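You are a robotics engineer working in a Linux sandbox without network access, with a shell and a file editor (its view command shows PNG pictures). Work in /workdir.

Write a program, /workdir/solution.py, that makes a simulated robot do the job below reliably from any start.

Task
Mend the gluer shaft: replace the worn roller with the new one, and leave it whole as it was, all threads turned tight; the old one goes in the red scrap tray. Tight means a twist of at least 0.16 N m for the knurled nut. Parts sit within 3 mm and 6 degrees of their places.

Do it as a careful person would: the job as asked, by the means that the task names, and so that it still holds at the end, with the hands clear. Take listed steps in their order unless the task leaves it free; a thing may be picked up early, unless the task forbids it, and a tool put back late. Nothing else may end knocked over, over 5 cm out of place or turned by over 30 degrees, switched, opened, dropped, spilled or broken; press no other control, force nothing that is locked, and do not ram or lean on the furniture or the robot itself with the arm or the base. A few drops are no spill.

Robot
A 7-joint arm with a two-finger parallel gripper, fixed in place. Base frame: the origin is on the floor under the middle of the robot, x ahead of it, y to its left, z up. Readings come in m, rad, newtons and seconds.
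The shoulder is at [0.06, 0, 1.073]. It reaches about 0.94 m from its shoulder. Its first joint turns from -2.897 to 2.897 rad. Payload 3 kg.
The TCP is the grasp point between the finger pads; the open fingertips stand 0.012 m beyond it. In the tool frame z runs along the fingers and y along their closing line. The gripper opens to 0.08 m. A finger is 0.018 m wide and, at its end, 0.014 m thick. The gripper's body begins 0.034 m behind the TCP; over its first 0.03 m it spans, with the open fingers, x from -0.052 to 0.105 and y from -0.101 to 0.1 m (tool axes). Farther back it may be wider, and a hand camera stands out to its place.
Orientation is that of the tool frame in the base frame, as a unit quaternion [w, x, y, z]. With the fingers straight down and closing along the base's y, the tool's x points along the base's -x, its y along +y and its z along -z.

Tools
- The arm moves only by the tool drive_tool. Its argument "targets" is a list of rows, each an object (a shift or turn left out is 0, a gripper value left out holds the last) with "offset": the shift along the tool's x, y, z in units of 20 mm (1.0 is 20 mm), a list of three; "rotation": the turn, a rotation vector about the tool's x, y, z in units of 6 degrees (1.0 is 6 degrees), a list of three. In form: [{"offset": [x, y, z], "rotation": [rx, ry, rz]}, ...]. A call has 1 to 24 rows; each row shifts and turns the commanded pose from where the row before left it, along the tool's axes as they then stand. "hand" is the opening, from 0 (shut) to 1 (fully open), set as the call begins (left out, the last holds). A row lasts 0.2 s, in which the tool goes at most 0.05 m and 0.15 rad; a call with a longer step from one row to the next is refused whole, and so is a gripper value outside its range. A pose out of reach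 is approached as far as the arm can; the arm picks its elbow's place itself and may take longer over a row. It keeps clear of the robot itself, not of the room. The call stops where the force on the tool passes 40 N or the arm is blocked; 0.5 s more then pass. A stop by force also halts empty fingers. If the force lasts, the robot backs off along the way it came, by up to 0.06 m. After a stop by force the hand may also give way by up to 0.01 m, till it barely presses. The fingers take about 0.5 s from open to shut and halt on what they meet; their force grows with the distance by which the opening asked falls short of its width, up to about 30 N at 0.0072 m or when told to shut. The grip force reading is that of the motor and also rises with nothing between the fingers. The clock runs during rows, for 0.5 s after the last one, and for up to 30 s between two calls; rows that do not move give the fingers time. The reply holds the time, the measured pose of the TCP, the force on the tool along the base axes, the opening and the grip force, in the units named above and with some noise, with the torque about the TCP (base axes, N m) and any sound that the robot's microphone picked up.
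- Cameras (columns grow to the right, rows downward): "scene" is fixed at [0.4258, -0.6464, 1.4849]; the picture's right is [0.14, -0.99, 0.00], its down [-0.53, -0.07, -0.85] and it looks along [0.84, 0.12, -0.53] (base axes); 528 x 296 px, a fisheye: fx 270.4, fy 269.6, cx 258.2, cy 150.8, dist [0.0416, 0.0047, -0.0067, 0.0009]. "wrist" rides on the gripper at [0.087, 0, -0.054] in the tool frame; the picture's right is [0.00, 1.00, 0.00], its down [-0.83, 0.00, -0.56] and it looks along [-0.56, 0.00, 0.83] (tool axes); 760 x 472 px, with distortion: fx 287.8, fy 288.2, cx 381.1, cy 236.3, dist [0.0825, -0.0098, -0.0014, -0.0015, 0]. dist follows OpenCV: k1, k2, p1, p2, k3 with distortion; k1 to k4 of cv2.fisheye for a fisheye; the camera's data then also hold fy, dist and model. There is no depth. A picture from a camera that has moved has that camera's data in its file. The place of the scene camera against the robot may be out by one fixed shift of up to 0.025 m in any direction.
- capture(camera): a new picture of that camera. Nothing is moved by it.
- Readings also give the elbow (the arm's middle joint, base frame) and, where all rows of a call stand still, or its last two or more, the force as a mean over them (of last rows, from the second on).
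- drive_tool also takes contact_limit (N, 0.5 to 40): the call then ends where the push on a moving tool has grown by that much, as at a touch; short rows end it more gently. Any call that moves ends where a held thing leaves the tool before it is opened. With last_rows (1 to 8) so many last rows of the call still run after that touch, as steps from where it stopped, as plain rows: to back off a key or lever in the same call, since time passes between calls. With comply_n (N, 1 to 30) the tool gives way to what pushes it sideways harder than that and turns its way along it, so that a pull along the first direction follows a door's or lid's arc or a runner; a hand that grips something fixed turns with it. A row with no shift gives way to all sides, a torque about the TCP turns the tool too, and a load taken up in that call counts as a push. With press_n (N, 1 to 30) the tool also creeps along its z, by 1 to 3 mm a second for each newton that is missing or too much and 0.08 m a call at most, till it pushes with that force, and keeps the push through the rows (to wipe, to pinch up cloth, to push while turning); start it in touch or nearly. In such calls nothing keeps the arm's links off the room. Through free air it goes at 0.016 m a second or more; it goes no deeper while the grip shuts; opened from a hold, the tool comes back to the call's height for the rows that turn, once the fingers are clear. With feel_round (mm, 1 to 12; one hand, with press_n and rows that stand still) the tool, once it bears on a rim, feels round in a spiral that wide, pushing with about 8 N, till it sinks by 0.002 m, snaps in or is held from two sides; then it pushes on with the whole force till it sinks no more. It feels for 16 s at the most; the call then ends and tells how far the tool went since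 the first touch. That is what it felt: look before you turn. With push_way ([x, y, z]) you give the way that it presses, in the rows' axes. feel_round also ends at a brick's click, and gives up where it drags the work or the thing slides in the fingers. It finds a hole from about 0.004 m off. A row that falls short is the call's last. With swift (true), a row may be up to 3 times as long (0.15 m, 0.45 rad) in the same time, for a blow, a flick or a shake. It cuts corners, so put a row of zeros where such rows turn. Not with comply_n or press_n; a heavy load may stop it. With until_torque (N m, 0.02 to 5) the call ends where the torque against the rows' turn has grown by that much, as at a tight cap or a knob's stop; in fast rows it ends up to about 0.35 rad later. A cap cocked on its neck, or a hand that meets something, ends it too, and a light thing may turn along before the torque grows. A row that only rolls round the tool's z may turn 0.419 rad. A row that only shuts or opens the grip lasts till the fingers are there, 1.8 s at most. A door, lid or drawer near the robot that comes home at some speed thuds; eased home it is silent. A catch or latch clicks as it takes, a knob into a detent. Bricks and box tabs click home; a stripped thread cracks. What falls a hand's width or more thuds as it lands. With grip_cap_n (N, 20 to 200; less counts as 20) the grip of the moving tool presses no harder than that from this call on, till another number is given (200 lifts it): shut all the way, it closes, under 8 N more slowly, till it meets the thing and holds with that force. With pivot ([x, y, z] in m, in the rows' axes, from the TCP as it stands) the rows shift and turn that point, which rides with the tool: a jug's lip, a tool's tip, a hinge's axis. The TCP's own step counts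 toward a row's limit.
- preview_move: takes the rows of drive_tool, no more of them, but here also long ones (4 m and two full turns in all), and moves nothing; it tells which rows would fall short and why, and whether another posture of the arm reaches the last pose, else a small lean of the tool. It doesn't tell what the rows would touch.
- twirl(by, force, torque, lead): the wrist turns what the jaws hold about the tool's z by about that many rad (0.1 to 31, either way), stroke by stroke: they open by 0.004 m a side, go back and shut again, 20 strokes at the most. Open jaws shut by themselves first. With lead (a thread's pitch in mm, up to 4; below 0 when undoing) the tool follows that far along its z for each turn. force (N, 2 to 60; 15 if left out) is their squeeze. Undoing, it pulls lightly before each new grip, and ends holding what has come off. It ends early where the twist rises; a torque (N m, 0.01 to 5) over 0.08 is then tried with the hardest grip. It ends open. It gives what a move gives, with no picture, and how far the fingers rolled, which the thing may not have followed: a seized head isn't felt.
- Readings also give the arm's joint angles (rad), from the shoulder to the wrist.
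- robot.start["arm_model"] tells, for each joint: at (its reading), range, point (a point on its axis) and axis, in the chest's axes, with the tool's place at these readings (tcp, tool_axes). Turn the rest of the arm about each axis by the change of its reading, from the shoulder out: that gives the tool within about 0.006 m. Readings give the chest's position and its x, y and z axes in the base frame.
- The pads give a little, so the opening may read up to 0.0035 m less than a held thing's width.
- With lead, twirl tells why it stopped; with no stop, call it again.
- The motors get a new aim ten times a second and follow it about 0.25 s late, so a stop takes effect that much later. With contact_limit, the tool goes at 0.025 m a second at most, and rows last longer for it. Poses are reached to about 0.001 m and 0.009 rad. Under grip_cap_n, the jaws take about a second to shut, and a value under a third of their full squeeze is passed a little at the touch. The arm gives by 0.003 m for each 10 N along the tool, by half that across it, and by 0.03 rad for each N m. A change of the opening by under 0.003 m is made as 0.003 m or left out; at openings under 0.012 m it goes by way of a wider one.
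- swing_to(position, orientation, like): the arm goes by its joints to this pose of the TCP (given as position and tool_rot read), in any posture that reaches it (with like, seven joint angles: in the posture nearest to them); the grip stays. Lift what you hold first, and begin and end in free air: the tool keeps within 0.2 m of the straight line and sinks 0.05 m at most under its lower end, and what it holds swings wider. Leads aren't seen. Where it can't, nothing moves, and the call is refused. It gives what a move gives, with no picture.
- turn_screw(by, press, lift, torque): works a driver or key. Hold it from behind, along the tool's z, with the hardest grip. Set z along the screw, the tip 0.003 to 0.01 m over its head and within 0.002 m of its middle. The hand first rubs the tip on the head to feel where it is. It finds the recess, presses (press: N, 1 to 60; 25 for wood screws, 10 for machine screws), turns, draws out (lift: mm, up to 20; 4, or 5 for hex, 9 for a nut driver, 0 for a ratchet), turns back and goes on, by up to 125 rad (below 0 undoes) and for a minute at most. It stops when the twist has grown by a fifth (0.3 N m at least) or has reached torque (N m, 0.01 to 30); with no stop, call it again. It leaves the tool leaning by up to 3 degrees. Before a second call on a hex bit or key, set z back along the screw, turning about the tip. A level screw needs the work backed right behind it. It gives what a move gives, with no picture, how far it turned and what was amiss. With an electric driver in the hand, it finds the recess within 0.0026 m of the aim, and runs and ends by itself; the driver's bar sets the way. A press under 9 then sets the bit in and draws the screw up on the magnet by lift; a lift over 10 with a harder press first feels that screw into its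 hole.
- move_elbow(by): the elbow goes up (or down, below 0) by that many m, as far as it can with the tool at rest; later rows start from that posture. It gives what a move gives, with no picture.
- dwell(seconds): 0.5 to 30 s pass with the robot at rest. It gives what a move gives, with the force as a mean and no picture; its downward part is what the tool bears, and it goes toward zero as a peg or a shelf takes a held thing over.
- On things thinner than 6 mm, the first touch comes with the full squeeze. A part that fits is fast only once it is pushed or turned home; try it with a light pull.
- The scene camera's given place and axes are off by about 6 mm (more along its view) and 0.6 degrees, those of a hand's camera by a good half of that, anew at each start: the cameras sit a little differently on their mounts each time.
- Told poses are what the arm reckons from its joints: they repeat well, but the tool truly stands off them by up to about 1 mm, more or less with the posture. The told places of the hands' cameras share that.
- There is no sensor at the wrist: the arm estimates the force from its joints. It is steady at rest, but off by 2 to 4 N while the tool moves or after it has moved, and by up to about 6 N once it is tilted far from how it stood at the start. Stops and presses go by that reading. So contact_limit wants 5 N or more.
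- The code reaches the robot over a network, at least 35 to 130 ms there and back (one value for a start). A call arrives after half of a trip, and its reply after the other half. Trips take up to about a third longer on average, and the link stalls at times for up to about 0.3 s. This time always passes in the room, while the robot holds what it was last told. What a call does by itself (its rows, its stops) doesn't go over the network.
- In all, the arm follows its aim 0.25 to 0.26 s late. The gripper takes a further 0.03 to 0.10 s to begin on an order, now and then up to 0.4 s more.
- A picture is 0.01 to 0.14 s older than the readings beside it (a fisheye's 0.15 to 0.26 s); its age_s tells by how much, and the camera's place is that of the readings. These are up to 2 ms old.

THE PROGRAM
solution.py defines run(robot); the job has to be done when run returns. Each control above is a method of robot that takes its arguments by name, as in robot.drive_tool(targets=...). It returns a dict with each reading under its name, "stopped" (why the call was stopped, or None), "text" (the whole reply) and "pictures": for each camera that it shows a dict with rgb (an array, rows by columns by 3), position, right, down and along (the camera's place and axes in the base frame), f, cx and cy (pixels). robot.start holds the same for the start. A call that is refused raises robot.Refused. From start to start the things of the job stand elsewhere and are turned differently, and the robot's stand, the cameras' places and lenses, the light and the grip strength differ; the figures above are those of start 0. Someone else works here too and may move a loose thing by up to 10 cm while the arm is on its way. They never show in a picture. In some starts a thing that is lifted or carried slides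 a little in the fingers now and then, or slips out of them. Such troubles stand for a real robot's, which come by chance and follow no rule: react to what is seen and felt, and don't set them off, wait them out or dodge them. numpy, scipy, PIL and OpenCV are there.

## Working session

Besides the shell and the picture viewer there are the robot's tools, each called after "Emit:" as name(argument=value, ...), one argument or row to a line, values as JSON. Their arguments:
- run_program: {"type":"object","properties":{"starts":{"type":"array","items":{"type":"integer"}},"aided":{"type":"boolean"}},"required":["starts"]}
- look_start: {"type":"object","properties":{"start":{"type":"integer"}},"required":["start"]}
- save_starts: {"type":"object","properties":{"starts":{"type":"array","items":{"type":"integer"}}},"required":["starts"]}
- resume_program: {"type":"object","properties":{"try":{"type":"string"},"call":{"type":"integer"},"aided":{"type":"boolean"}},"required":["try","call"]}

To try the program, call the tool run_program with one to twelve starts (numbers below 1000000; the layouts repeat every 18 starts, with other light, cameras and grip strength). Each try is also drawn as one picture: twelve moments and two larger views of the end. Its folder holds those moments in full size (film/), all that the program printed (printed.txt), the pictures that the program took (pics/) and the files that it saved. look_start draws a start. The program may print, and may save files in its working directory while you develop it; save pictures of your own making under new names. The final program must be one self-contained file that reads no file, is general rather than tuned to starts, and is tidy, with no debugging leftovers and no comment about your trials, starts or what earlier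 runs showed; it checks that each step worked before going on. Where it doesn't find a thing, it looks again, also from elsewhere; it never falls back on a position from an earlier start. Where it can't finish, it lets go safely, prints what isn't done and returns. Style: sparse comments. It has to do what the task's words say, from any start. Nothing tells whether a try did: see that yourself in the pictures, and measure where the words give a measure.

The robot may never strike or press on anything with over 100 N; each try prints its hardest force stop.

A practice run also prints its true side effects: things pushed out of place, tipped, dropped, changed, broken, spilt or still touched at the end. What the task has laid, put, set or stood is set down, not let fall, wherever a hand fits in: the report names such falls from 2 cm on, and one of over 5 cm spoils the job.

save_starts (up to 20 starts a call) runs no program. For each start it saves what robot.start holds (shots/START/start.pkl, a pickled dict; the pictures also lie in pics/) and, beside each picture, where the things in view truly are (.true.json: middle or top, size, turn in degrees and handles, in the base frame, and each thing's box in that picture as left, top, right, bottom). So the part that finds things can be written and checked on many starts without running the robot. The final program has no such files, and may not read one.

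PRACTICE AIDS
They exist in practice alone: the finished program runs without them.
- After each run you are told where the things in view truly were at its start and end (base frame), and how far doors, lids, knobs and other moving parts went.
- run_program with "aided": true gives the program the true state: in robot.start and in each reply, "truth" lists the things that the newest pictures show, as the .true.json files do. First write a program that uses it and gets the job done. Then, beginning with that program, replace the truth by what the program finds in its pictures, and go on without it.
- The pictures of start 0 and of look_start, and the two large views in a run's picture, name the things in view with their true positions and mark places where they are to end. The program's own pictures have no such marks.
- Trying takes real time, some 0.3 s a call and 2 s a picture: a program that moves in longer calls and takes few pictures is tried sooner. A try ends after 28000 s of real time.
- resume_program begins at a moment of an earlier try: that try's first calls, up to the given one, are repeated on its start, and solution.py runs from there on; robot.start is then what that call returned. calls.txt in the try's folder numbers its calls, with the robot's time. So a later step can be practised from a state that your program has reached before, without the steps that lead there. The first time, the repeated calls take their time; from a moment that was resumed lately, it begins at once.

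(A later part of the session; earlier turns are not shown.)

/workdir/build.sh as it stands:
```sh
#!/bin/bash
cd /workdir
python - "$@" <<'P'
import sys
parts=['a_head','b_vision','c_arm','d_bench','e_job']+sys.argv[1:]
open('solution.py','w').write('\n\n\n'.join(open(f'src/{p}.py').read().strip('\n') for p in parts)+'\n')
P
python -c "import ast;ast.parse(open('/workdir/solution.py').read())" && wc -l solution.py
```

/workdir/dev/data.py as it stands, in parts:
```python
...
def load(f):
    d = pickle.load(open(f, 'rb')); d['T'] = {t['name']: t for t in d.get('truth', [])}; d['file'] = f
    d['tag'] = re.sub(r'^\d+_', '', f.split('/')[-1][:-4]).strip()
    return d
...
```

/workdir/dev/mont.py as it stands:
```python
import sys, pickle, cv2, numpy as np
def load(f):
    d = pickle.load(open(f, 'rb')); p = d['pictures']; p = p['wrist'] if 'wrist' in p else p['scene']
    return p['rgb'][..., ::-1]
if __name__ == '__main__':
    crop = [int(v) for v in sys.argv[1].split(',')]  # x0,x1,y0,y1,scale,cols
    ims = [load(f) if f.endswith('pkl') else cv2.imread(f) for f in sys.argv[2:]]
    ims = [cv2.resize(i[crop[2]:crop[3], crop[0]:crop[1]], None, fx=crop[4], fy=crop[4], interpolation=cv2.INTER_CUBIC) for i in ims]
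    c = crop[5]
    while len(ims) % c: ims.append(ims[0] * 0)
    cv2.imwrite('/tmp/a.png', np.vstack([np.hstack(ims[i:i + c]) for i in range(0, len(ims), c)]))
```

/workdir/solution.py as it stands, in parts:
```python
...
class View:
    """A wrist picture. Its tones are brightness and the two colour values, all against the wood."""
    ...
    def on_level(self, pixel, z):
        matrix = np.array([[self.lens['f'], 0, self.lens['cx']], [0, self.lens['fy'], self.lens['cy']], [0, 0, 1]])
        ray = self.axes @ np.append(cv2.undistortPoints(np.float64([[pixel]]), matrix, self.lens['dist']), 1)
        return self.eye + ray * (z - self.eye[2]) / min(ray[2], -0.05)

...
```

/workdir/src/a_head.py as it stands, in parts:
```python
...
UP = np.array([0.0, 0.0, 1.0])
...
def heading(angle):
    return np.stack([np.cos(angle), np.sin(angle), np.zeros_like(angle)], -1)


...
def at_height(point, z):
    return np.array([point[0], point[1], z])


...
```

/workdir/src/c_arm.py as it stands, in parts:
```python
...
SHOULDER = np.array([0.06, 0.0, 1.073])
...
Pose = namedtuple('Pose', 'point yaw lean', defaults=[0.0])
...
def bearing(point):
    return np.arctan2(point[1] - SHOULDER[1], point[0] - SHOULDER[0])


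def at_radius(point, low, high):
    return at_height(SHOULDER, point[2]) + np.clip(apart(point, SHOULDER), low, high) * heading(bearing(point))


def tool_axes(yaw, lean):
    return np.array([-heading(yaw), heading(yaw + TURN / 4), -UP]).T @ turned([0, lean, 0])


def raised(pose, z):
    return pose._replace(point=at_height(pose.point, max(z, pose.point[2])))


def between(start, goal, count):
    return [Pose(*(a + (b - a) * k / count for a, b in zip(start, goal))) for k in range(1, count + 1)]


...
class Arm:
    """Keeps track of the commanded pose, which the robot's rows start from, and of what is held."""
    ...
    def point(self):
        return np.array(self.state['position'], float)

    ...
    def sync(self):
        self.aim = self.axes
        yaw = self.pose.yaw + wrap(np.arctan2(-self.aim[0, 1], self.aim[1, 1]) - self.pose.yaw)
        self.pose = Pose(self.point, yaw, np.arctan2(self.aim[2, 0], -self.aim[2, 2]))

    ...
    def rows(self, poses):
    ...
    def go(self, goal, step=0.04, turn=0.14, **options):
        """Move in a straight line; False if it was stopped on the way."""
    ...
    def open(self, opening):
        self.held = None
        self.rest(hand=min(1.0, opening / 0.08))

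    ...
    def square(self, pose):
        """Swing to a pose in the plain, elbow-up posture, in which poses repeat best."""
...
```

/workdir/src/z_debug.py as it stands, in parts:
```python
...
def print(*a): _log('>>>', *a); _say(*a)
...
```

```bash
cd /workdir; cat runs/028_start52/log.txt | grep -v "chest\|grip_\|torque\|ft_force\|tool_rot"; python - <<'P'
import json,glob
for f in sorted(glob.glob('shots/*/pics/000_scene.json'),key=lambda f:int(f.split('/')[1])):
    d=json.load(open(f)); print(f.split('/')[1], d['position'], d.get('model'))
P
```

```text
time: 0.0
position: [-0.1328, 0.349, 1.1748]
joint angles: [0.998, -0.81, 0.787, 2.276, 0.538, 1.511, 1.569]
elbow: [-0.091, -0.127, 1.3328]
0.55 0.998 REF it found no way there; nothing moved
0.55 0.498 REF it found no way there; nothing moved
0.55 0 REF it found no way there; nothing moved
0.55 None time: 2.7
position: [-0.206, 0.4817, 1.1523]
joint angles: [0.075, -1.361, 1.075, 1.791, 1.229, 1.995, 1.299]
elbow: [-0.2452, 0.0501, 1.177]
1.4 would fall short: row 5, 6, 7, 8 (row 5: the arm would meet the robot's body; short by 0.043 m and 0.175 rad; another posture of the arm reaches the last pose)
time: 5.3
position: [-0.0382, 0.4623, 1.1526]
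joint angles: [-0.119, -1.511, 0.937, 2.037, 1.201, 2.093, 0.182]
elbow: [-0.2422, 0.1031, 1.14]
out of reach, approached as far as the arm can: row 6 (row 6: the arm would meet the robot's body; short by 0.02 m and 0.087 rad)
joints allow a turn about the tool's z of: [0.0, 0.0]
0.95 would fall short: row 1, 2, 3, 4, 5, 6, 7, 8 (row 1: the arm would meet the robot's body; short by 0.042 m and 0.035 rad; another posture of the arm reaches the last pose)
time: 6.4
position: [-0.0345, 0.4618, 1.1524]
joint angles: [-0.122, -1.508, 0.937, 2.04, 1.196, 2.091, 0.175]
elbow: [-0.2419, 0.1041, 1.1409]
out of reach, approached as far as the arm can: row 1 (row 1: the arm would meet the robot's body; short by 0.033 m and 0.017 rad)
joints allow a turn about the tool's z of: [0.0, 0.0]
1.85 would fall short: row 1 (row 1: the arm would meet the robot's body; short by 0.003 m and 0.087 rad; another posture of the arm reaches the last pose)
time: 9.1
position: [-0.0637, 0.4318, 1.154]
joint angles: [0.007, -1.503, 0.923, 2.096, 1.14, 2.077, -0.939]
elbow: [-0.2521, 0.064, 1.1438]
joints allow a turn about the tool's z of: [1.222, 0.0]
1.4 would fall short: row 1, 2, 3, 4, 5, 6, 7, 8 (row 1: the arm would meet the robot's body; short by 0.007 m and 0.017 rad; another posture of the arm reaches the last pose)
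time: 10.2
position: [-0.0515, 0.433, 1.1536]
joint angles: [-0.031, -1.525, 0.911, 2.101, 1.15, 2.1, -0.948]
elbow: [-0.2512, 0.0751, 1.138]
out of reach, approached as far as the arm can: row 1 (row 1: the arm would meet the robot's body; short by 0.021 m and 0.052 rad)
joints allow a turn about the tool's z of: [0.873, 0.0]
0 [0.4258, -0.6464, 1.4849] fisheye
1 [0.4007, 0.6533, 1.4706] fisheye
2 [0.4302, -0.4984, 1.3356] fisheye
3 [0.2165, -0.4772, 1.4808] fisheye
4 [0.4138, -0.4822, 1.4802] fisheye
5 [0.3748, -0.4892, 1.4871] fisheye
6 [0.0753, -0.4968, 1.3239] fisheye
7 [0.4202, 0.4811, 1.4876] fisheye
8 [0.245, -0.4907, 1.3258] fisheye
9 [0.3915, -0.4706, 1.3449] fisheye
10 [0.0773, 0.4935, 1.4886] fisheye
11 [0.2401, -0.635, 1.3233] fisheye
12 [0.0584, -0.4703, 1.5026] fisheye
13 [0.0473, -0.621, 1.3312] fisheye
14 [0.2359, -0.4963, 1.4751] fisheye
15 [0.4139, 0.5068, 1.4747] fisheye
16 [0.0694, -0.492, 1.4787] fisheye
17 [0.426, 0.6395, 1.4885] fisheye
29 [0.0784, 0.4881, 1.339] fisheye
34 [0.3757, -0.6394, 1.4855] fisheye
47 [0.0521, 0.6267, 1.3212] fisheye
52 [0.2388, -0.4798, 1.3275] fisheye
65 [0.2401, 0.4986, 1.3179] fisheye
70 [0.3761, -0.6385, 1.4855] fisheye
83 [0.0469, 0.6565, 1.4713] fisheye
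88 [0.3851, -0.4736, 1.5067] fisheye
```

```bash
cd /workdir; cat > src/z_exp.py <<'P'
def run(robot):
    arm = Arm(robot)
    f = open('log.txt', 'w', buffering=1)
    print(robot.start['text'], file=f)
    q = arm.state['joint angles']
    done = False
    for r, z in (0.55, 0.08), (0.6, 0.05), (0.5, 0.08):
      for q1 in (q[0], q[0] - 0.5, 0):
        pose = arm.pose._replace(point=at_radius(at_height(arm.point, SHOULDER[2] + z), r, 1))
        side = float(bearing(pose.point))
        pose = pose._replace(yaw=side - 1)
        kw = {} if q1 is None else dict(like=[q1, 0, side - q1, 1.9, 0, 1.25, side - float(pose.yaw)])
        try:
            arm.state = robot.swing_to(position=pose.point.tolist(), orientation=np.roll(Rotation.from_matrix(tool_axes(pose.yaw, 0)).as_quat(), 1).tolist(), **kw)
            arm.sync()
            print(r, q1, arm.state['text'], file=f); done = True; break
        except robot.Refused as e: print(r, q1, 'REF', e, file=f)
      if done: break
    for side in 1.4, 0.95, 1.85, 1.4:
        pose = Pose(SHOULDER + 0.45 * heading(side) + 0.08 * UP, side)
        print(side, robot.preview_move(targets=arm.rows(between(arm.pose, pose, 8)))['text'], file=f)
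        arm.square(pose)
        print(arm.state['text'], file=f)
P
./build.sh z_exp
```

```text
1348 solution.py
```

Emit:
run_program(
  starts=[52],
  aided=true,
)

```text
start 52: the program ran to its end; ended at 10 s after 21 calls; force stops 0; side effects: none; picture: runs/029_start52/film.png
truly, at the start (base frame, m): shaft collar middle [0.194, 0.69, 0.776], turned -45.0 degrees; belt roller middle [0.194, 0.69, 0.793], turned -45.0 degrees; short spacer sleeve middle [0.194, 0.69, 0.811], turned -45.0 degrees; new roller middle [0.283, 0.622, 0.751], turned 31.0 degrees; long spacer sleeve middle [0.194, 0.69, 0.853], turned -45.0 degrees; knurled nut middle [0.194, 0.69, 0.874], turned -45.0 degrees; worn roller middle [0.194, 0.69, 0.829], turned -45.0 degrees; red scrap tray top [0.324, 0.48, 0.744], turned 47.0 degrees
truly, at the end (base frame, m): shaft collar middle [0.194, 0.69, 0.776], turned -45.0 degrees; belt roller middle [0.194, 0.69, 0.793], turned -45.0 degrees; short spacer sleeve middle [0.194, 0.69, 0.811], turned -45.0 degrees; new roller middle [0.283, 0.622, 0.751], turned 31.0 degrees; long spacer sleeve middle [0.194, 0.69, 0.853], turned -45.0 degrees; knurled nut middle [0.194, 0.69, 0.874], turned -45.0 degrees; worn roller middle [0.194, 0.69, 0.829], turned -45.0 degrees; red scrap tray top [0.324, 0.48, 0.744], turned 47.0 degrees
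```

```bash
cd /workdir; cat runs/029_start52/log.txt | grep -v "chest\|grip_\|torque\|ft_force\|tool_rot"
```

```text
time: 0.0
position: [-0.1328, 0.349, 1.1748]
joint angles: [0.998, -0.81, 0.787, 2.276, 0.538, 1.511, 1.569]
elbow: [-0.091, -0.127, 1.3328]
0.55 0.998 REF it found no way there; nothing moved
0.55 0.498 REF it found no way there; nothing moved
0.55 0 REF it found no way there; nothing moved
0.6 0.998 REF it found no way there; nothing moved
0.6 0.498 REF it found no way there; nothing moved
0.6 0 REF it found no way there; nothing moved
0.5 0.998 REF it found no way there; nothing moved
0.5 0.498 REF it found no way there; nothing moved
0.5 0 REF it found no way there; nothing moved
1.4 would fall short: row 2, 3, 4, 5, 6, 7, 8 (row 2: the arm would meet the robot's body; short by 0.009 m and 0.052 rad; another posture of the arm reaches the last pose)
time: 3.8
position: [-0.0699, 0.3712, 1.1698]
joint angles: [0.251, -1.403, 0.867, 2.224, 0.967, 1.991, 0.648]
elbow: [-0.2492, -0.0139, 1.178]
out of reach, approached as far as the arm can: row 3 (row 3: the arm would meet the robot's body; short by 0.019 m and 0.087 rad)
joints allow a turn about the tool's z of: [1.571, 0.0]
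0.95 would fall short: row 1, 2, 3, 4, 5, 6, 7, 8 (row 1: the arm would meet the robot's body; short by 0.049 m and 0.07 rad; another posture of the arm reaches the last pose)
time: 4.9
position: [-0.07, 0.3711, 1.1698]
joint angles: [0.251, -1.405, 0.867, 2.224, 0.967, 1.99, 0.651]
elbow: [-0.2492, -0.0139, 1.178]
out of reach, approached as far as the arm can: row 1 (row 1: the arm would meet the robot's body; short by 0.039 m and 0.07 rad)
joints allow a turn about the tool's z of: [1.571, 0.0]
1.85 every row is in reach
time: 8.5
position: [-0.0637, 0.4328, 1.1527]
joint angles: [0.007, -1.501, 0.927, 2.096, 1.143, 2.077, -0.939]
elbow: [-0.2519, 0.0639, 1.1449]
joints allow a turn about the tool's z of: [1.396, 0.0]
1.4 would fall short: row 1, 2, 3, 4, 5, 6, 7, 8 (row 1: the arm would meet the robot's body; short by 0.007 m and 0.017 rad; another posture of the arm reaches the last pose)
time: 9.6
position: [-0.0513, 0.4331, 1.1533]
joint angles: [-0.033, -1.525, 0.911, 2.101, 1.154, 2.1, -0.949]
elbow: [-0.251, 0.0759, 1.1379]
out of reach, approached as far as the arm can: row 1 (row 1: the arm would meet the robot's body; short by 0.021 m and 0.052 rad)
joints allow a turn about the tool's z of: [0.873, 0.0]
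```

```bash
cd /workdir; cat > src/z_exp.py <<'P'
def run(robot):
    arm = Arm(robot)
    f = open('log.txt', 'w', buffering=1)
    print(robot.start['text'], robot.start.keys(), robot.start['arm_model'], file=f)
    q = arm.state['joint angles']
    def swing(side, r, like, yaw=None, z=0.08):
        pose = Pose(SHOULDER + r * heading(side) + z * UP, side if yaw is None else yaw)
        kw = {} if like is None else dict(like=like)
        try:
            arm.state = robot.swing_to(position=pose.point.tolist(), orientation=np.roll(Rotation.from_matrix(tool_axes(pose.yaw, 0)).as_quat(), 1).tolist(), **kw)
            arm.sync()
            print(side, r, like, arm.state['joint angles'], arm.state['elbow'], file=f); return True
        except robot.Refused as e: print(side, r, like, 'REF', e, file=f)
    for side in 1.4, 1.0, 0.6, 0.3, 0.0:
        if swing(side, 0.45, [side, -0.35, 0, 2.2, 0, 1.25, 0]): break
    else:
        for side in 1.4, 1.0, 0.6, 0.3, 0.0:
            if swing(side, 0.45, None): break
    for side in 0.0, 0.3, 0.6, 1.0, 1.4, 1.8:
        swing(side, 0.45, [side, -0.35, 0, 2.2, 0, 1.25, 0])
P
./build.sh z_exp
```

```text
1345 solution.py
```

Emit:
run_program(
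  starts=[52],
  aided=true,
)

```text
start 52: the program ran to its end; ended at 2 s after 16 calls; force stops 0; side effects: none; picture: runs/030_start52/film.png
truly, at the start (base frame, m): shaft collar middle [0.194, 0.69, 0.776], turned -45.0 degrees; belt roller middle [0.194, 0.69, 0.793], turned -45.0 degrees; short spacer sleeve middle [0.194, 0.69, 0.811], turned -45.0 degrees; new roller middle [0.283, 0.622, 0.751], turned 31.0 degrees; long spacer sleeve middle [0.194, 0.69, 0.853], turned -45.0 degrees; knurled nut middle [0.194, 0.69, 0.874], turned -45.0 degrees; worn roller middle [0.194, 0.69, 0.829], turned -45.0 degrees; red scrap tray top [0.324, 0.48, 0.744], turned 47.0 degrees
truly, at the end (base frame, m): shaft collar middle [0.194, 0.69, 0.776], turned -45.0 degrees; belt roller middle [0.194, 0.69, 0.793], turned -45.0 degrees; short spacer sleeve middle [0.194, 0.69, 0.811], turned -45.0 degrees; new roller middle [0.283, 0.622, 0.751], turned 31.0 degrees; long spacer sleeve middle [0.194, 0.69, 0.853], turned -45.0 degrees; knurled nut middle [0.194, 0.69, 0.874], turned -45.0 degrees; worn roller middle [0.194, 0.69, 0.829], turned -45.0 degrees; red scrap tray top [0.324, 0.48, 0.744], turned 47.0 degrees
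```

```bash
cd /workdir; cat runs/030_start52/log.txt | grep -v "grip_\|torque\|ft_force\|tool_rot"
```

```text
time: 0.0
position: [-0.1328, 0.349, 1.1748]
joint angles: [0.998, -0.81, 0.787, 2.276, 0.538, 1.511, 1.569]
elbow: [-0.091, -0.127, 1.3328]
chest position: [-0.0001, -0.0002, 1.0731]
1.4 0.45 [1.4, -0.35, 0, 2.2, 0, 1.25, 0] REF it found no way there; nothing moved
1.0 0.45 [1.0, -0.35, 0, 2.2, 0, 1.25, 0] REF it found no way there; nothing moved
0.6 0.45 [0.6, -0.35, 0, 2.2, 0, 1.25, 0] REF it found no way there; nothing moved
0.3 0.45 [0.3, -0.35, 0, 2.2, 0, 1.25, 0] REF it found no way there; nothing moved
0.0 0.45 [0.0, -0.35, 0, 2.2, 0, 1.25, 0] REF it found no way there; nothing moved
1.4 0.45 None REF it found no way there; nothing moved
1.0 0.45 None REF it found no way there; nothing moved
0.6 0.45 None REF it found no way there; nothing moved
0.3 0.45 None REF it found no way there; nothing moved
0.0 0.45 None REF it found no way there; nothing moved
0.0 0.45 [0.0, -0.35, 0, 2.2, 0, 1.25, 0] REF it found no way there; nothing moved
0.3 0.45 [0.3, -0.35, 0, 2.2, 0, 1.25, 0] REF it found no way there; nothing moved
0.6 0.45 [0.6, -0.35, 0, 2.2, 0, 1.25, 0] REF it found no way there; nothing moved
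1.0 0.45 [1.0, -0.35, 0, 2.2, 0, 1.25, 0] REF it found no way there; nothing moved
1.4 0.45 [1.4, -0.35, 0, 2.2, 0, 1.25, 0] REF it found no way there; nothing moved
1.8 0.45 [1.8, -0.35, 0, 2.2, 0, 1.25, 0] REF it found no way there; nothing moved
```

```bash
cd /workdir; grep "dict_keys" runs/030_start52/log.txt | cut -c1-2000; python - <<'P'
import pickle,numpy as np
d=pickle.load(open('shots/52/start.pkl','rb'))
print({k:v for k,v in d.items() if k not in('pictures','arm_model','truth')})
P
python dev/mont.py 0,528,0,296,2,1 shots/52/pics/000_scene.png
```

```text
chest axes: [[1.0, 0.0004, 0.0], [-0.0004, 1.0, 0.0], [0.0, 0.0, 1.0]] dict_keys(['stopped', 'text', 'time', 'position', 'tool_rot', 'ft_force', 'torque', 'grip_width', 'grip_force', 'joint angles', 'elbow', 'chest position', 'chest axes', 'truth', 'pictures', 'arm_model']) {'at': [0.99868, -0.80913, 0.78662, 2.27591, 0.53809, 1.51058, 1.56957], 'range': [[-2.86234, 2.86234], [-1.72788, 1.72788], [-2.86234, 2.86234], [0.10472, 3.03687], [-2.86234, 2.86234], [-0.57596, 3.12414], [-3.64774, 2.07694]], 'point': [[0.06, 0.0, 0.0], [0.06, 0.0, 0.0], [-0.0638, -0.1923, 0.2181], [-0.0912, -0.1269, 0.2602], [-0.1329, 0.2607, 0.3086], [-0.1329, 0.2607, 0.3086], [-0.1327, 0.3489, 0.2018]], 'axis': [[0.0, 0.0, 1.0], [-0.8408, 0.5414, 0.0], [-0.3918, -0.6085, 0.6901], [-0.8583, -0.0285, -0.5124], [0.0015, 0.9983, -0.0581], [-1.0, 0.0015, -0.0008], [0.0008, 0.002, -1.0]], 'slides': [False, False, False, False, False, False, False], 'tcp': [-0.1326, 0.3491, 0.1018], 'tool_axes': [[-1.0, 0.0002, -0.0008], [0.0002, 1.0, 0.002], [0.0008, 0.002, -1.0]]}
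{'stopped': None, 'text': 'time: 0.0\nposition: [-0.1328, 0.349, 1.1748]\ntool_rot: [0.0, 0.0, 1.0, 0.001]\nft_force: [0.0, 0.0, 0.0]\ntorque: [0.0, 0.0, 0.0]\ngrip_width: 0.0799\ngrip_force: 0.1\njoint angles: [0.998, -0.81, 0.787, 2.276, 0.538, 1.511, 1.569]\nelbow: [-0.091, -0.127, 1.3328]\nchest position: [-0.0001, -0.0002, 1.0731]\nchest axes: [[1.0, 0.0004, 0.0], [-0.0004, 1.0, 0.0], [0.0, 0.0, 1.0]]', 'time': 0.0, 'position': [-0.1328, 0.349, 1.1748], 'tool_rot': [0.0, 0.0, 1.0, 0.001], 'ft_force': [0.0, 0.0, 0.0], 'torque': [0.0, 0.0, 0.0], 'grip_width': 0.0799, 'grip_force': 0.1, 'joint angles': [0.998, -0.81, 0.787, 2.276, 0.538, 1.511, 1.569], 'elbow': [-0.091, -0.127, 1.3328], 'chest position': [-0.0001, -0.0002, 1.0731], 'chest axes': [[1.0, 0.0004, 0.0], [-0.0004, 1.0, 0.0], [0.0, 0.0, 1.0]]}
```

```bash
cd /workdir; cat > src/z_exp.py <<'P'
def run(robot):
    arm = Arm(robot)
    f = open('log.txt', 'w', buffering=1)
    from PIL import Image
    def shot(n):
        for c in 'wrist', 'scene':
            Image.fromarray(robot.capture(camera=c)['pictures'][c]['rgb']).save(f'v{n}_{c}.png')
    side = bearing(arm.point)
    for n, (yaw, lean) in enumerate([(side + 1.5, 0), (side + 3.1, 0), (side + 3.1, -0.5), (side + 3.1, -1.0)]):
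        arm.go(arm.pose._replace(yaw=yaw, lean=lean))
        print(arm.state['text'], file=f)
        shot(n)
P
./build.sh z_exp
```

```text
1337 solution.py
```

Emit:
run_program(
  starts=[52],
  aided=true,
)

```text
start 52: the program ran to its end; ended at 14 s after 13 calls; force stops 0; side effects: none; picture: runs/031_start52/film.png
truly, at the start (base frame, m): shaft collar middle [0.194, 0.69, 0.776], turned -45.0 degrees; belt roller middle [0.194, 0.69, 0.793], turned -45.0 degrees; short spacer sleeve middle [0.194, 0.69, 0.811], turned -45.0 degrees; new roller middle [0.283, 0.622, 0.751], turned 31.0 degrees; long spacer sleeve middle [0.194, 0.69, 0.853], turned -45.0 degrees; knurled nut middle [0.194, 0.69, 0.874], turned -45.0 degrees; worn roller middle [0.194, 0.69, 0.829], turned -45.0 degrees; red scrap tray top [0.324, 0.48, 0.744], turned 47.0 degrees
truly, at the end (base frame, m): belt roller middle [0.194, 0.69, 0.793], turned -45.0 degrees; new roller middle [0.283, 0.622, 0.751], turned 31.0 degrees; long spacer sleeve middle [0.194, 0.69, 0.853], turned -45.0 degrees; knurled nut middle [0.194, 0.69, 0.874], turned -45.0 degrees; worn roller middle [0.194, 0.69, 0.829], turned -45.0 degrees; red scrap tray top [0.324, 0.48, 0.744], turned 47.0 degrees
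```

```bash
cd /workdir; cat runs/031_start52/log.txt | grep -v "grip_\|torque\|ft_force\|tool_rot\|chest"; python dev/mont.py 0,760,0,472,1,2 runs/031_start52/v?_wrist.png
```

```text
time: 6.5
position: [-0.133, 0.3489, 1.1748]
joint angles: [1.037, -0.782, 0.768, 2.278, 0.51, 1.496, -1.979]
elbow: [-0.0811, -0.1261, 1.339]
joints allow a turn about the tool's z of: [4.538, 0.0]
time: 10.2
position: [-0.1325, 0.3492, 1.1749]
joint angles: [1.049, -0.775, 0.759, 2.279, 0.504, 1.491, -3.58]
elbow: [-0.078, -0.126, 1.3409]
joints allow a turn about the tool's z of: [6.283, 0.0]
time: 11.8
position: [-0.1326, 0.3492, 1.1749]
joint angles: [0.958, -0.7, 0.84, 2.175, 0.443, 1.625, -3.555]
elbow: [-0.0831, -0.097, 1.3498]
out of reach, approached as far as the arm can: row 2 (row 2: the arm would meet the robot's body; short by 0.0 m and 0.105 rad)
joints allow a turn about the tool's z of: [6.283, 0.0]
time: 13.2
position: [-0.1326, 0.349, 1.1749]
joint angles: [0.96, -0.702, 0.84, 2.175, 0.443, 1.625, -3.555]
elbow: [-0.0831, -0.097, 1.3498]
out of reach, approached as far as the arm can: row 1 (row 1: the arm would meet the robot's body; short by 0.0 m and 0.122 rad)
joints allow a turn about the tool's z of: [6.283, 0.0]
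```

View /tmp/a.png

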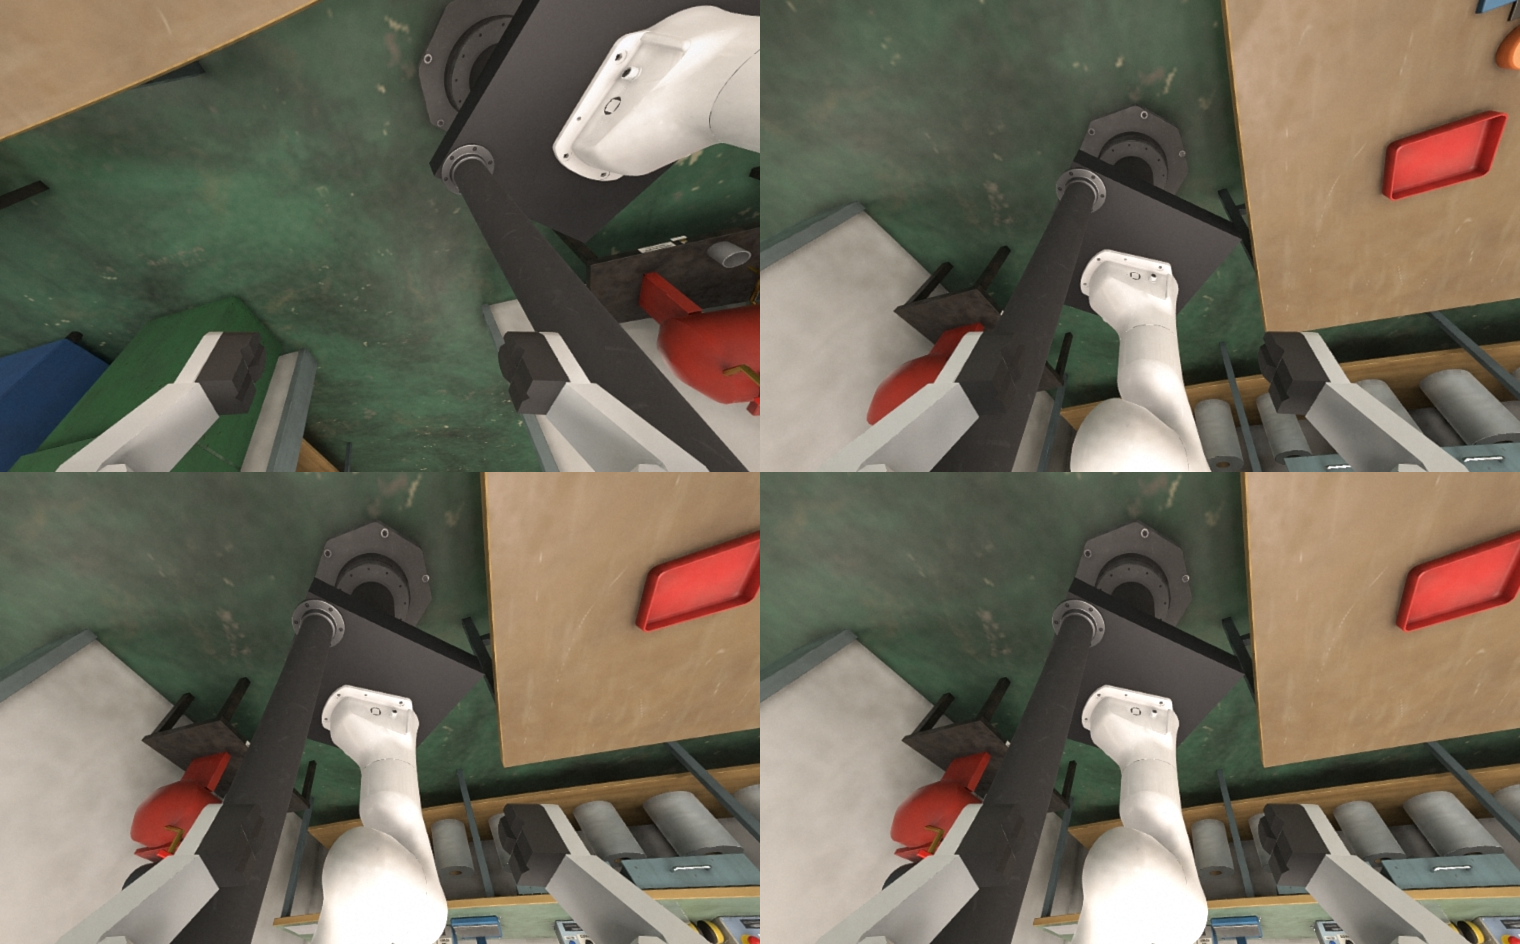

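```bash
cd /workdir; ls runs/031_start52/pics; python - <<'P'
import json,glob,numpy as np,sys
sys.path.insert(0,'/workdir')
import solution as S
from PIL import Image
np.set_printoptions(precision=3,suppress=True)
fs=sorted(glob.glob('runs/031_start52/pics/*wrist.json'))
for f,px in zip(fs[1:4],[(467,170),(321,190),(317,152)]):
    d=json.load(open(f)); d={k:(np.array(v) if isinstance(v,list) else v) for k,v in d.items()}
    d['rgb']=np.array(Image.open(f.replace('json','png')).convert('RGB'))
    v=S.View(d)
    print(f,v.eye,[v.on_level(px,z) for z in (0.72,0.74,0.76)])
P
```

```text
000_scene.json
000_scene.png
000_wrist.json
000_wrist.png
004_wrist.json
004_wrist.png
005_scene.json
005_scene.png
007_wrist.json
007_wrist.png
008_scene.json
008_scene.png
010_wrist.json
010_wrist.png
011_scene.json
011_scene.png
013_wrist.json
013_wrist.png
014_scene.json
014_scene.png
runs/031_start52/pics/004_wrist.json [-0.054  0.386  1.229] [array([-0.166,  0.158,  0.72 ]), array([-0.161,  0.167,  0.74 ]), array([-0.157,  0.176,  0.76 ])]
runs/031_start52/pics/007_wrist.json [-0.171  0.426  1.229] [array([-0.165,  0.161,  0.72 ]), array([-0.166,  0.172,  0.74 ]), array([-0.166,  0.182,  0.76 ])]
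runs/031_start52/pics/010_wrist.json [-0.174  0.433  1.215] [array([-0.167,  0.159,  0.72 ]), array([-0.167,  0.17 ,  0.74 ]), array([-0.167,  0.181,  0.76 ])]
```

```bash
cd /workdir; cat > src/z_exp.py <<'P'
def run(robot):
    arm = Arm(robot)
    f = open('log.txt', 'w', buffering=1)
    def swing(side, r, like, yaw=None, z=0.08):
        pose = Pose(SHOULDER + r * heading(side) + z * UP, side if yaw is None else yaw)
        kw = {} if like is None else dict(like=like)
        try:
            arm.state = robot.swing_to(position=pose.point.tolist(), orientation=np.roll(Rotation.from_matrix(tool_axes(pose.yaw, 0)).as_quat(), 1).tolist(), **kw)
            arm.sync()
            print(side, r, like, arm.state['joint angles'], arm.state['elbow'], file=f); return True
        except robot.Refused as e: print(side, r, like, 'REF', e, file=f)
    for k in range(5):
        arm.go(raised(arm.pose, arm.pose.point[2] + 0.08))
        print(arm.state['text'], file=f)
        if swing(1.4, 0.45, [1.4, -0.35, 0, 2.2, 0, 1.25, 0]) or swing(1.4, 0.45, [1.4, -0.35, 0, 2.2, 0, 1.25, 0], z=arm.point[2] - SHOULDER[2]): break
    for side in 1.4, 1.8:
        swing(side, 0.45, [side, -0.35, 0, 2.2, 0, 1.25, 0])
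P
./build.sh z_exp
```

```text
1342 solution.py
```

Emit:
run_program(
  starts=[52],
  aided=true,
)

```text
start 52: the program ran to its end; ended at 7 s after 17 calls; force stops 0; side effects: none; picture: runs/032_start52/film.png
truly, at the start (base frame, m): shaft collar middle [0.194, 0.69, 0.776], turned -45.0 degrees; belt roller middle [0.194, 0.69, 0.793], turned -45.0 degrees; short spacer sleeve middle [0.194, 0.69, 0.811], turned -45.0 degrees; new roller middle [0.283, 0.622, 0.751], turned 31.0 degrees; long spacer sleeve middle [0.194, 0.69, 0.853], turned -45.0 degrees; knurled nut middle [0.194, 0.69, 0.874], turned -45.0 degrees; worn roller middle [0.194, 0.69, 0.829], turned -45.0 degrees; red scrap tray top [0.324, 0.48, 0.744], turned 47.0 degrees
truly, at the end (base frame, m): shaft collar middle [0.194, 0.69, 0.776], turned -45.0 degrees; belt roller middle [0.194, 0.69, 0.793], turned -45.0 degrees; new roller middle [0.283, 0.622, 0.751], turned 31.0 degrees; long spacer sleeve middle [0.194, 0.69, 0.853], turned -45.0 degrees; knurled nut middle [0.194, 0.69, 0.874], turned -45.0 degrees; worn roller middle [0.194, 0.69, 0.829], turned -45.0 degrees; red scrap tray top [0.324, 0.48, 0.744], turned 47.0 degrees
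```

```bash
cd /workdir; cat runs/032_start52/log.txt | grep -v "grip_\|torque\|tool_rot\|chest"
```

```text
time: 2.0
position: [-0.1329, 0.349, 1.2552]
ft_force: [-0.7, -0.1, 0.0]
joint angles: [0.538, -1.084, 0.81, 2.012, 0.75, 1.927, 1.312]
elbow: [-0.1881, -0.0779, 1.2709]
joints allow a turn about the tool's z of: [1.047, -0.349]
1.4 0.45 [1.4, -0.35, 0, 2.2, 0, 1.25, 0] REF it found no way there; nothing moved
1.4 0.45 [1.4, -0.35, 0, 2.2, 0, 1.25, 0] REF it found no way there; nothing moved
time: 3.1
position: [-0.1328, 0.3491, 1.2551]
ft_force: [-0.7, 0.0, 0.1]
joint angles: [0.539, -1.084, 0.812, 2.012, 0.752, 1.927, 1.312]
elbow: [-0.1871, -0.078, 1.2711]
out of reach, approached as far as the arm can: row 1 (row 1: the arm would meet the robot's body; short by 0.027 m and 0.0 rad)
joints allow a turn about the tool's z of: [1.047, -0.349]
1.4 0.45 [1.4, -0.35, 0, 2.2, 0, 1.25, 0] REF it found no way there; nothing moved
1.4 0.45 [1.4, -0.35, 0, 2.2, 0, 1.25, 0] REF it found no way there; nothing moved
time: 4.3
position: [-0.1328, 0.3491, 1.2551]
ft_force: [-0.8, 0.1, 0.1]
joint angles: [0.539, -1.084, 0.812, 2.012, 0.752, 1.927, 1.312]
elbow: [-0.1871, -0.078, 1.2711]
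out of reach, approached as far as the arm can: row 1 (row 1: the arm would meet the robot's body; short by 0.027 m and 0.0 rad)
joints allow a turn about the tool's z of: [1.047, -0.349]
1.4 0.45 [1.4, -0.35, 0, 2.2, 0, 1.25, 0] REF it found no way there; nothing moved
1.4 0.45 [1.4, -0.35, 0, 2.2, 0, 1.25, 0] REF it found no way there; nothing moved
time: 5.4
position: [-0.1329, 0.3491, 1.2551]
ft_force: [-0.8, 0.1, 0.1]
joint angles: [0.539, -1.084, 0.812, 2.012, 0.752, 1.927, 1.312]
elbow: [-0.1871, -0.078, 1.2711]
out of reach, approached as far as the arm can: row 1 (row 1: the arm would meet the robot's body; short by 0.027 m and 0.0 rad)
joints allow a turn about the tool's z of: [1.047, -0.349]
1.4 0.45 [1.4, -0.35, 0, 2.2, 0, 1.25, 0] REF it found no way there; nothing moved
1.4 0.45 [1.4, -0.35, 0, 2.2, 0, 1.25, 0] REF it found no way there; nothing moved
time: 6.5
position: [-0.1328, 0.3491, 1.2551]
ft_force: [-0.8, 0.0, 0.1]
joint angles: [0.539, -1.084, 0.812, 2.012, 0.752, 1.927, 1.312]
elbow: [-0.1871, -0.078, 1.2711]
out of reach, approached as far as the arm can: row 1 (row 1: the arm would meet the robot's body; short by 0.027 m and 0.0 rad)
joints allow a turn about the tool's z of: [1.047, -0.349]
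1.4 0.45 [1.4, -0.35, 0, 2.2, 0, 1.25, 0] REF it found no way there; nothing moved
1.4 0.45 [1.4, -0.35, 0, 2.2, 0, 1.25, 0] REF it found no way there; nothing moved
1.4 0.45 [1.4, -0.35, 0, 2.2, 0, 1.25, 0] REF it found no way there; nothing moved
1.8 0.45 [1.8, -0.35, 0, 2.2, 0, 1.25, 0] REF it found no way there; nothing moved
```

```bash
cd /workdir; sed -i 's/arm.go(raised(arm.pose, arm.pose.point\[2\] + 0.08))/arm.go(arm.pose._replace(point=arm.pose.point - 0.05 * UP))/' src/z_exp.py; ./build.sh z_exp
```

```text
1342 solution.py
```

Emit:
run_program(
  starts=[52],
  aided=true,
)

```text
start 52: the program ran to its end; ended at 7 s after 17 calls; force stops 0; side effects: none; picture: runs/033_start52/film.png
truly, at the start (base frame, m): shaft collar middle [0.194, 0.69, 0.776], turned -45.0 degrees; belt roller middle [0.194, 0.69, 0.793], turned -45.0 degrees; short spacer sleeve middle [0.194, 0.69, 0.811], turned -45.0 degrees; new roller middle [0.283, 0.622, 0.751], turned 31.0 degrees; long spacer sleeve middle [0.194, 0.69, 0.853], turned -45.0 degrees; knurled nut middle [0.194, 0.69, 0.874], turned -45.0 degrees; worn roller middle [0.194, 0.69, 0.829], turned -45.0 degrees; red scrap tray top [0.324, 0.48, 0.744], turned 47.0 degrees
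truly, at the end (base frame, m): shaft collar middle [0.194, 0.69, 0.776], turned -45.0 degrees; belt roller middle [0.194, 0.69, 0.793], turned -45.0 degrees; short spacer sleeve middle [0.194, 0.69, 0.811], turned -45.0 degrees; new roller middle [0.283, 0.622, 0.751], turned 31.0 degrees; long spacer sleeve middle [0.194, 0.69, 0.853], turned -45.0 degrees; knurled nut middle [0.194, 0.69, 0.874], turned -45.0 degrees; worn roller middle [0.194, 0.69, 0.829], turned -45.0 degrees; red scrap tray top [0.324, 0.48, 0.744], turned 47.0 degrees
```

```bash
cd /workdir; cat runs/033_start52/log.txt | grep -v "grip_\|torque\|tool_rot\|chest"
```

```text
time: 1.0
position: [-0.1326, 0.3494, 1.1249]
ft_force: [0.7, 0.6, -0.1]
joint angles: [1.009, -0.813, 0.846, 2.388, 0.585, 1.398, 1.555]
elbow: [-0.0951, -0.1299, 1.3299]
joints allow a turn about the tool's z of: [1.047, -0.349]
1.4 0.45 [1.4, -0.35, 0, 2.2, 0, 1.25, 0] REF it found no way there; nothing moved
1.4 0.45 [1.4, -0.35, 0, 2.2, 0, 1.25, 0] REF it found no way there; nothing moved
time: 2.3
position: [-0.1328, 0.3497, 1.075]
ft_force: [-1.7, -0.1, 0.2]
joint angles: [1.009, -0.796, 0.922, 2.485, 0.635, 1.276, 1.543]
elbow: [-0.0971, -0.1271, 1.33]
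joints allow a turn about the tool's z of: [0.873, -0.349]
1.4 0.45 [1.4, -0.35, 0, 2.2, 0, 1.25, 0] REF it found no way there; nothing moved
1.4 0.45 [1.4, -0.35, 0, 2.2, 0, 1.25, 0] REF it found no way there; nothing moved
time: 3.6
position: [-0.1319, 0.3489, 1.0247]
ft_force: [-2.0, -1.3, 1.1]
joint angles: [0.997, -0.754, 1.014, 2.567, 0.691, 1.141, 1.531]
elbow: [-0.0989, -0.117, 1.3329]
joints allow a turn about the tool's z of: [0.873, -0.349]
1.4 0.45 [1.4, -0.35, 0, 2.2, 0, 1.25, 0] REF it found no way there; nothing moved
1.4 0.45 [1.4, -0.35, 0, 2.2, 0, 1.25, 0] REF it found no way there; nothing moved
time: 4.9
position: [-0.1329, 0.349, 0.9746]
ft_force: [0.6, -0.3, 0.9]
joint angles: [0.915, -0.73, 1.169, 2.618, 0.796, 1.028, 1.484]
elbow: [-0.1141, -0.1019, 1.33]
joints allow a turn about the tool's z of: [0.698, 0.0]
1.4 0.45 [1.4, -0.35, 0, 2.2, 0, 1.25, 0] REF it found no way there; nothing moved
1.4 0.45 [1.4, -0.35, 0, 2.2, 0, 1.25, 0] REF it found no way there; nothing moved
time: 6.2
position: [-0.1324, 0.3492, 0.9247]
ft_force: [-0.6, 0.1, 1.3]
joint angles: [0.77, -0.766, 1.381, 2.637, 0.972, 0.965, 1.386]
elbow: [-0.1459, -0.087, 1.311]
joints allow a turn about the tool's z of: [0.698, 0.0]
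1.4 0.45 [1.4, -0.35, 0, 2.2, 0, 1.25, 0] REF it found no way there; nothing moved
1.4 0.45 [1.4, -0.35, 0, 2.2, 0, 1.25, 0] REF it found no way there; nothing moved
1.4 0.45 [1.4, -0.35, 0, 2.2, 0, 1.25, 0] REF it found no way there; nothing moved
1.8 0.45 [1.8, -0.35, 0, 2.2, 0, 1.25, 0] REF it found no way there; nothing moved
```

```bash
cd /workdir; cat > src/z_exp.py <<'P'
def run(robot):
    arm = Arm(robot)
    f = open('log.txt', 'w', buffering=1)
    np.set_printoptions(precision=2, suppress=True)
    goal = Pose(SHOULDER + 0.45 * heading(1.0) + 0.08 * UP, 1.0)
    side = bearing(arm.point)
    def at(b, r, z, turn, lean): return Pose(at_height(SHOULDER + r * heading(b), z), b + turn, lean)
    for out in 0.0, 0.3, 0.6:
      for z in 1.35, 1.45, 1.55, 1.7:
        for r in 0.2, 0.3, 0.4:
          for lean in 0, -1.5:
            route = [at(side + out, 0.42, 1.2, 0, 0), at(side + out, r, z, 0, lean), at(1.4, r, z, 0, lean), goal]
            path = [pose for leg in zip([arm.pose] + route, route) for pose in between(*leg, 6)]
            try: t = robot.preview_move(targets=arm.rows(path))['text']
            except robot.Refused as e: t = str(e)
            print(out, z, r, lean, t[:170], file=f)
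P
./build.sh z_exp
```

```text
1341 solution.py
```

Emit:
run_program(
  starts=[52],
  aided=true,
)

```text
start 52: the program ran to its end; ended at 10 s after 72 calls; force stops 0; side effects: none; picture: runs/034_start52/film.png
truly, at the start (base frame, m): shaft collar middle [0.194, 0.69, 0.776], turned -45.0 degrees; belt roller middle [0.194, 0.69, 0.793], turned -45.0 degrees; short spacer sleeve middle [0.194, 0.69, 0.811], turned -45.0 degrees; new roller middle [0.283, 0.622, 0.751], turned 31.0 degrees; long spacer sleeve middle [0.194, 0.69, 0.853], turned -45.0 degrees; knurled nut middle [0.194, 0.69, 0.874], turned -45.0 degrees; worn roller middle [0.194, 0.69, 0.829], turned -45.0 degrees; red scrap tray top [0.324, 0.48, 0.744], turned 47.0 degrees
truly, at the end (base frame, m): shaft collar middle [0.194, 0.69, 0.776], turned -45.0 degrees; belt roller middle [0.194, 0.69, 0.793], turned -45.0 degrees; short spacer sleeve middle [0.194, 0.69, 0.811], turned -45.0 degrees; new roller middle [0.283, 0.622, 0.751], turned 31.0 degrees; long spacer sleeve middle [0.194, 0.69, 0.853], turned -45.0 degrees; knurled nut middle [0.194, 0.69, 0.874], turned -45.0 degrees; worn roller middle [0.194, 0.69, 0.829], turned -45.0 degrees; red scrap tray top [0.324, 0.48, 0.744], turned 47.0 degrees
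```

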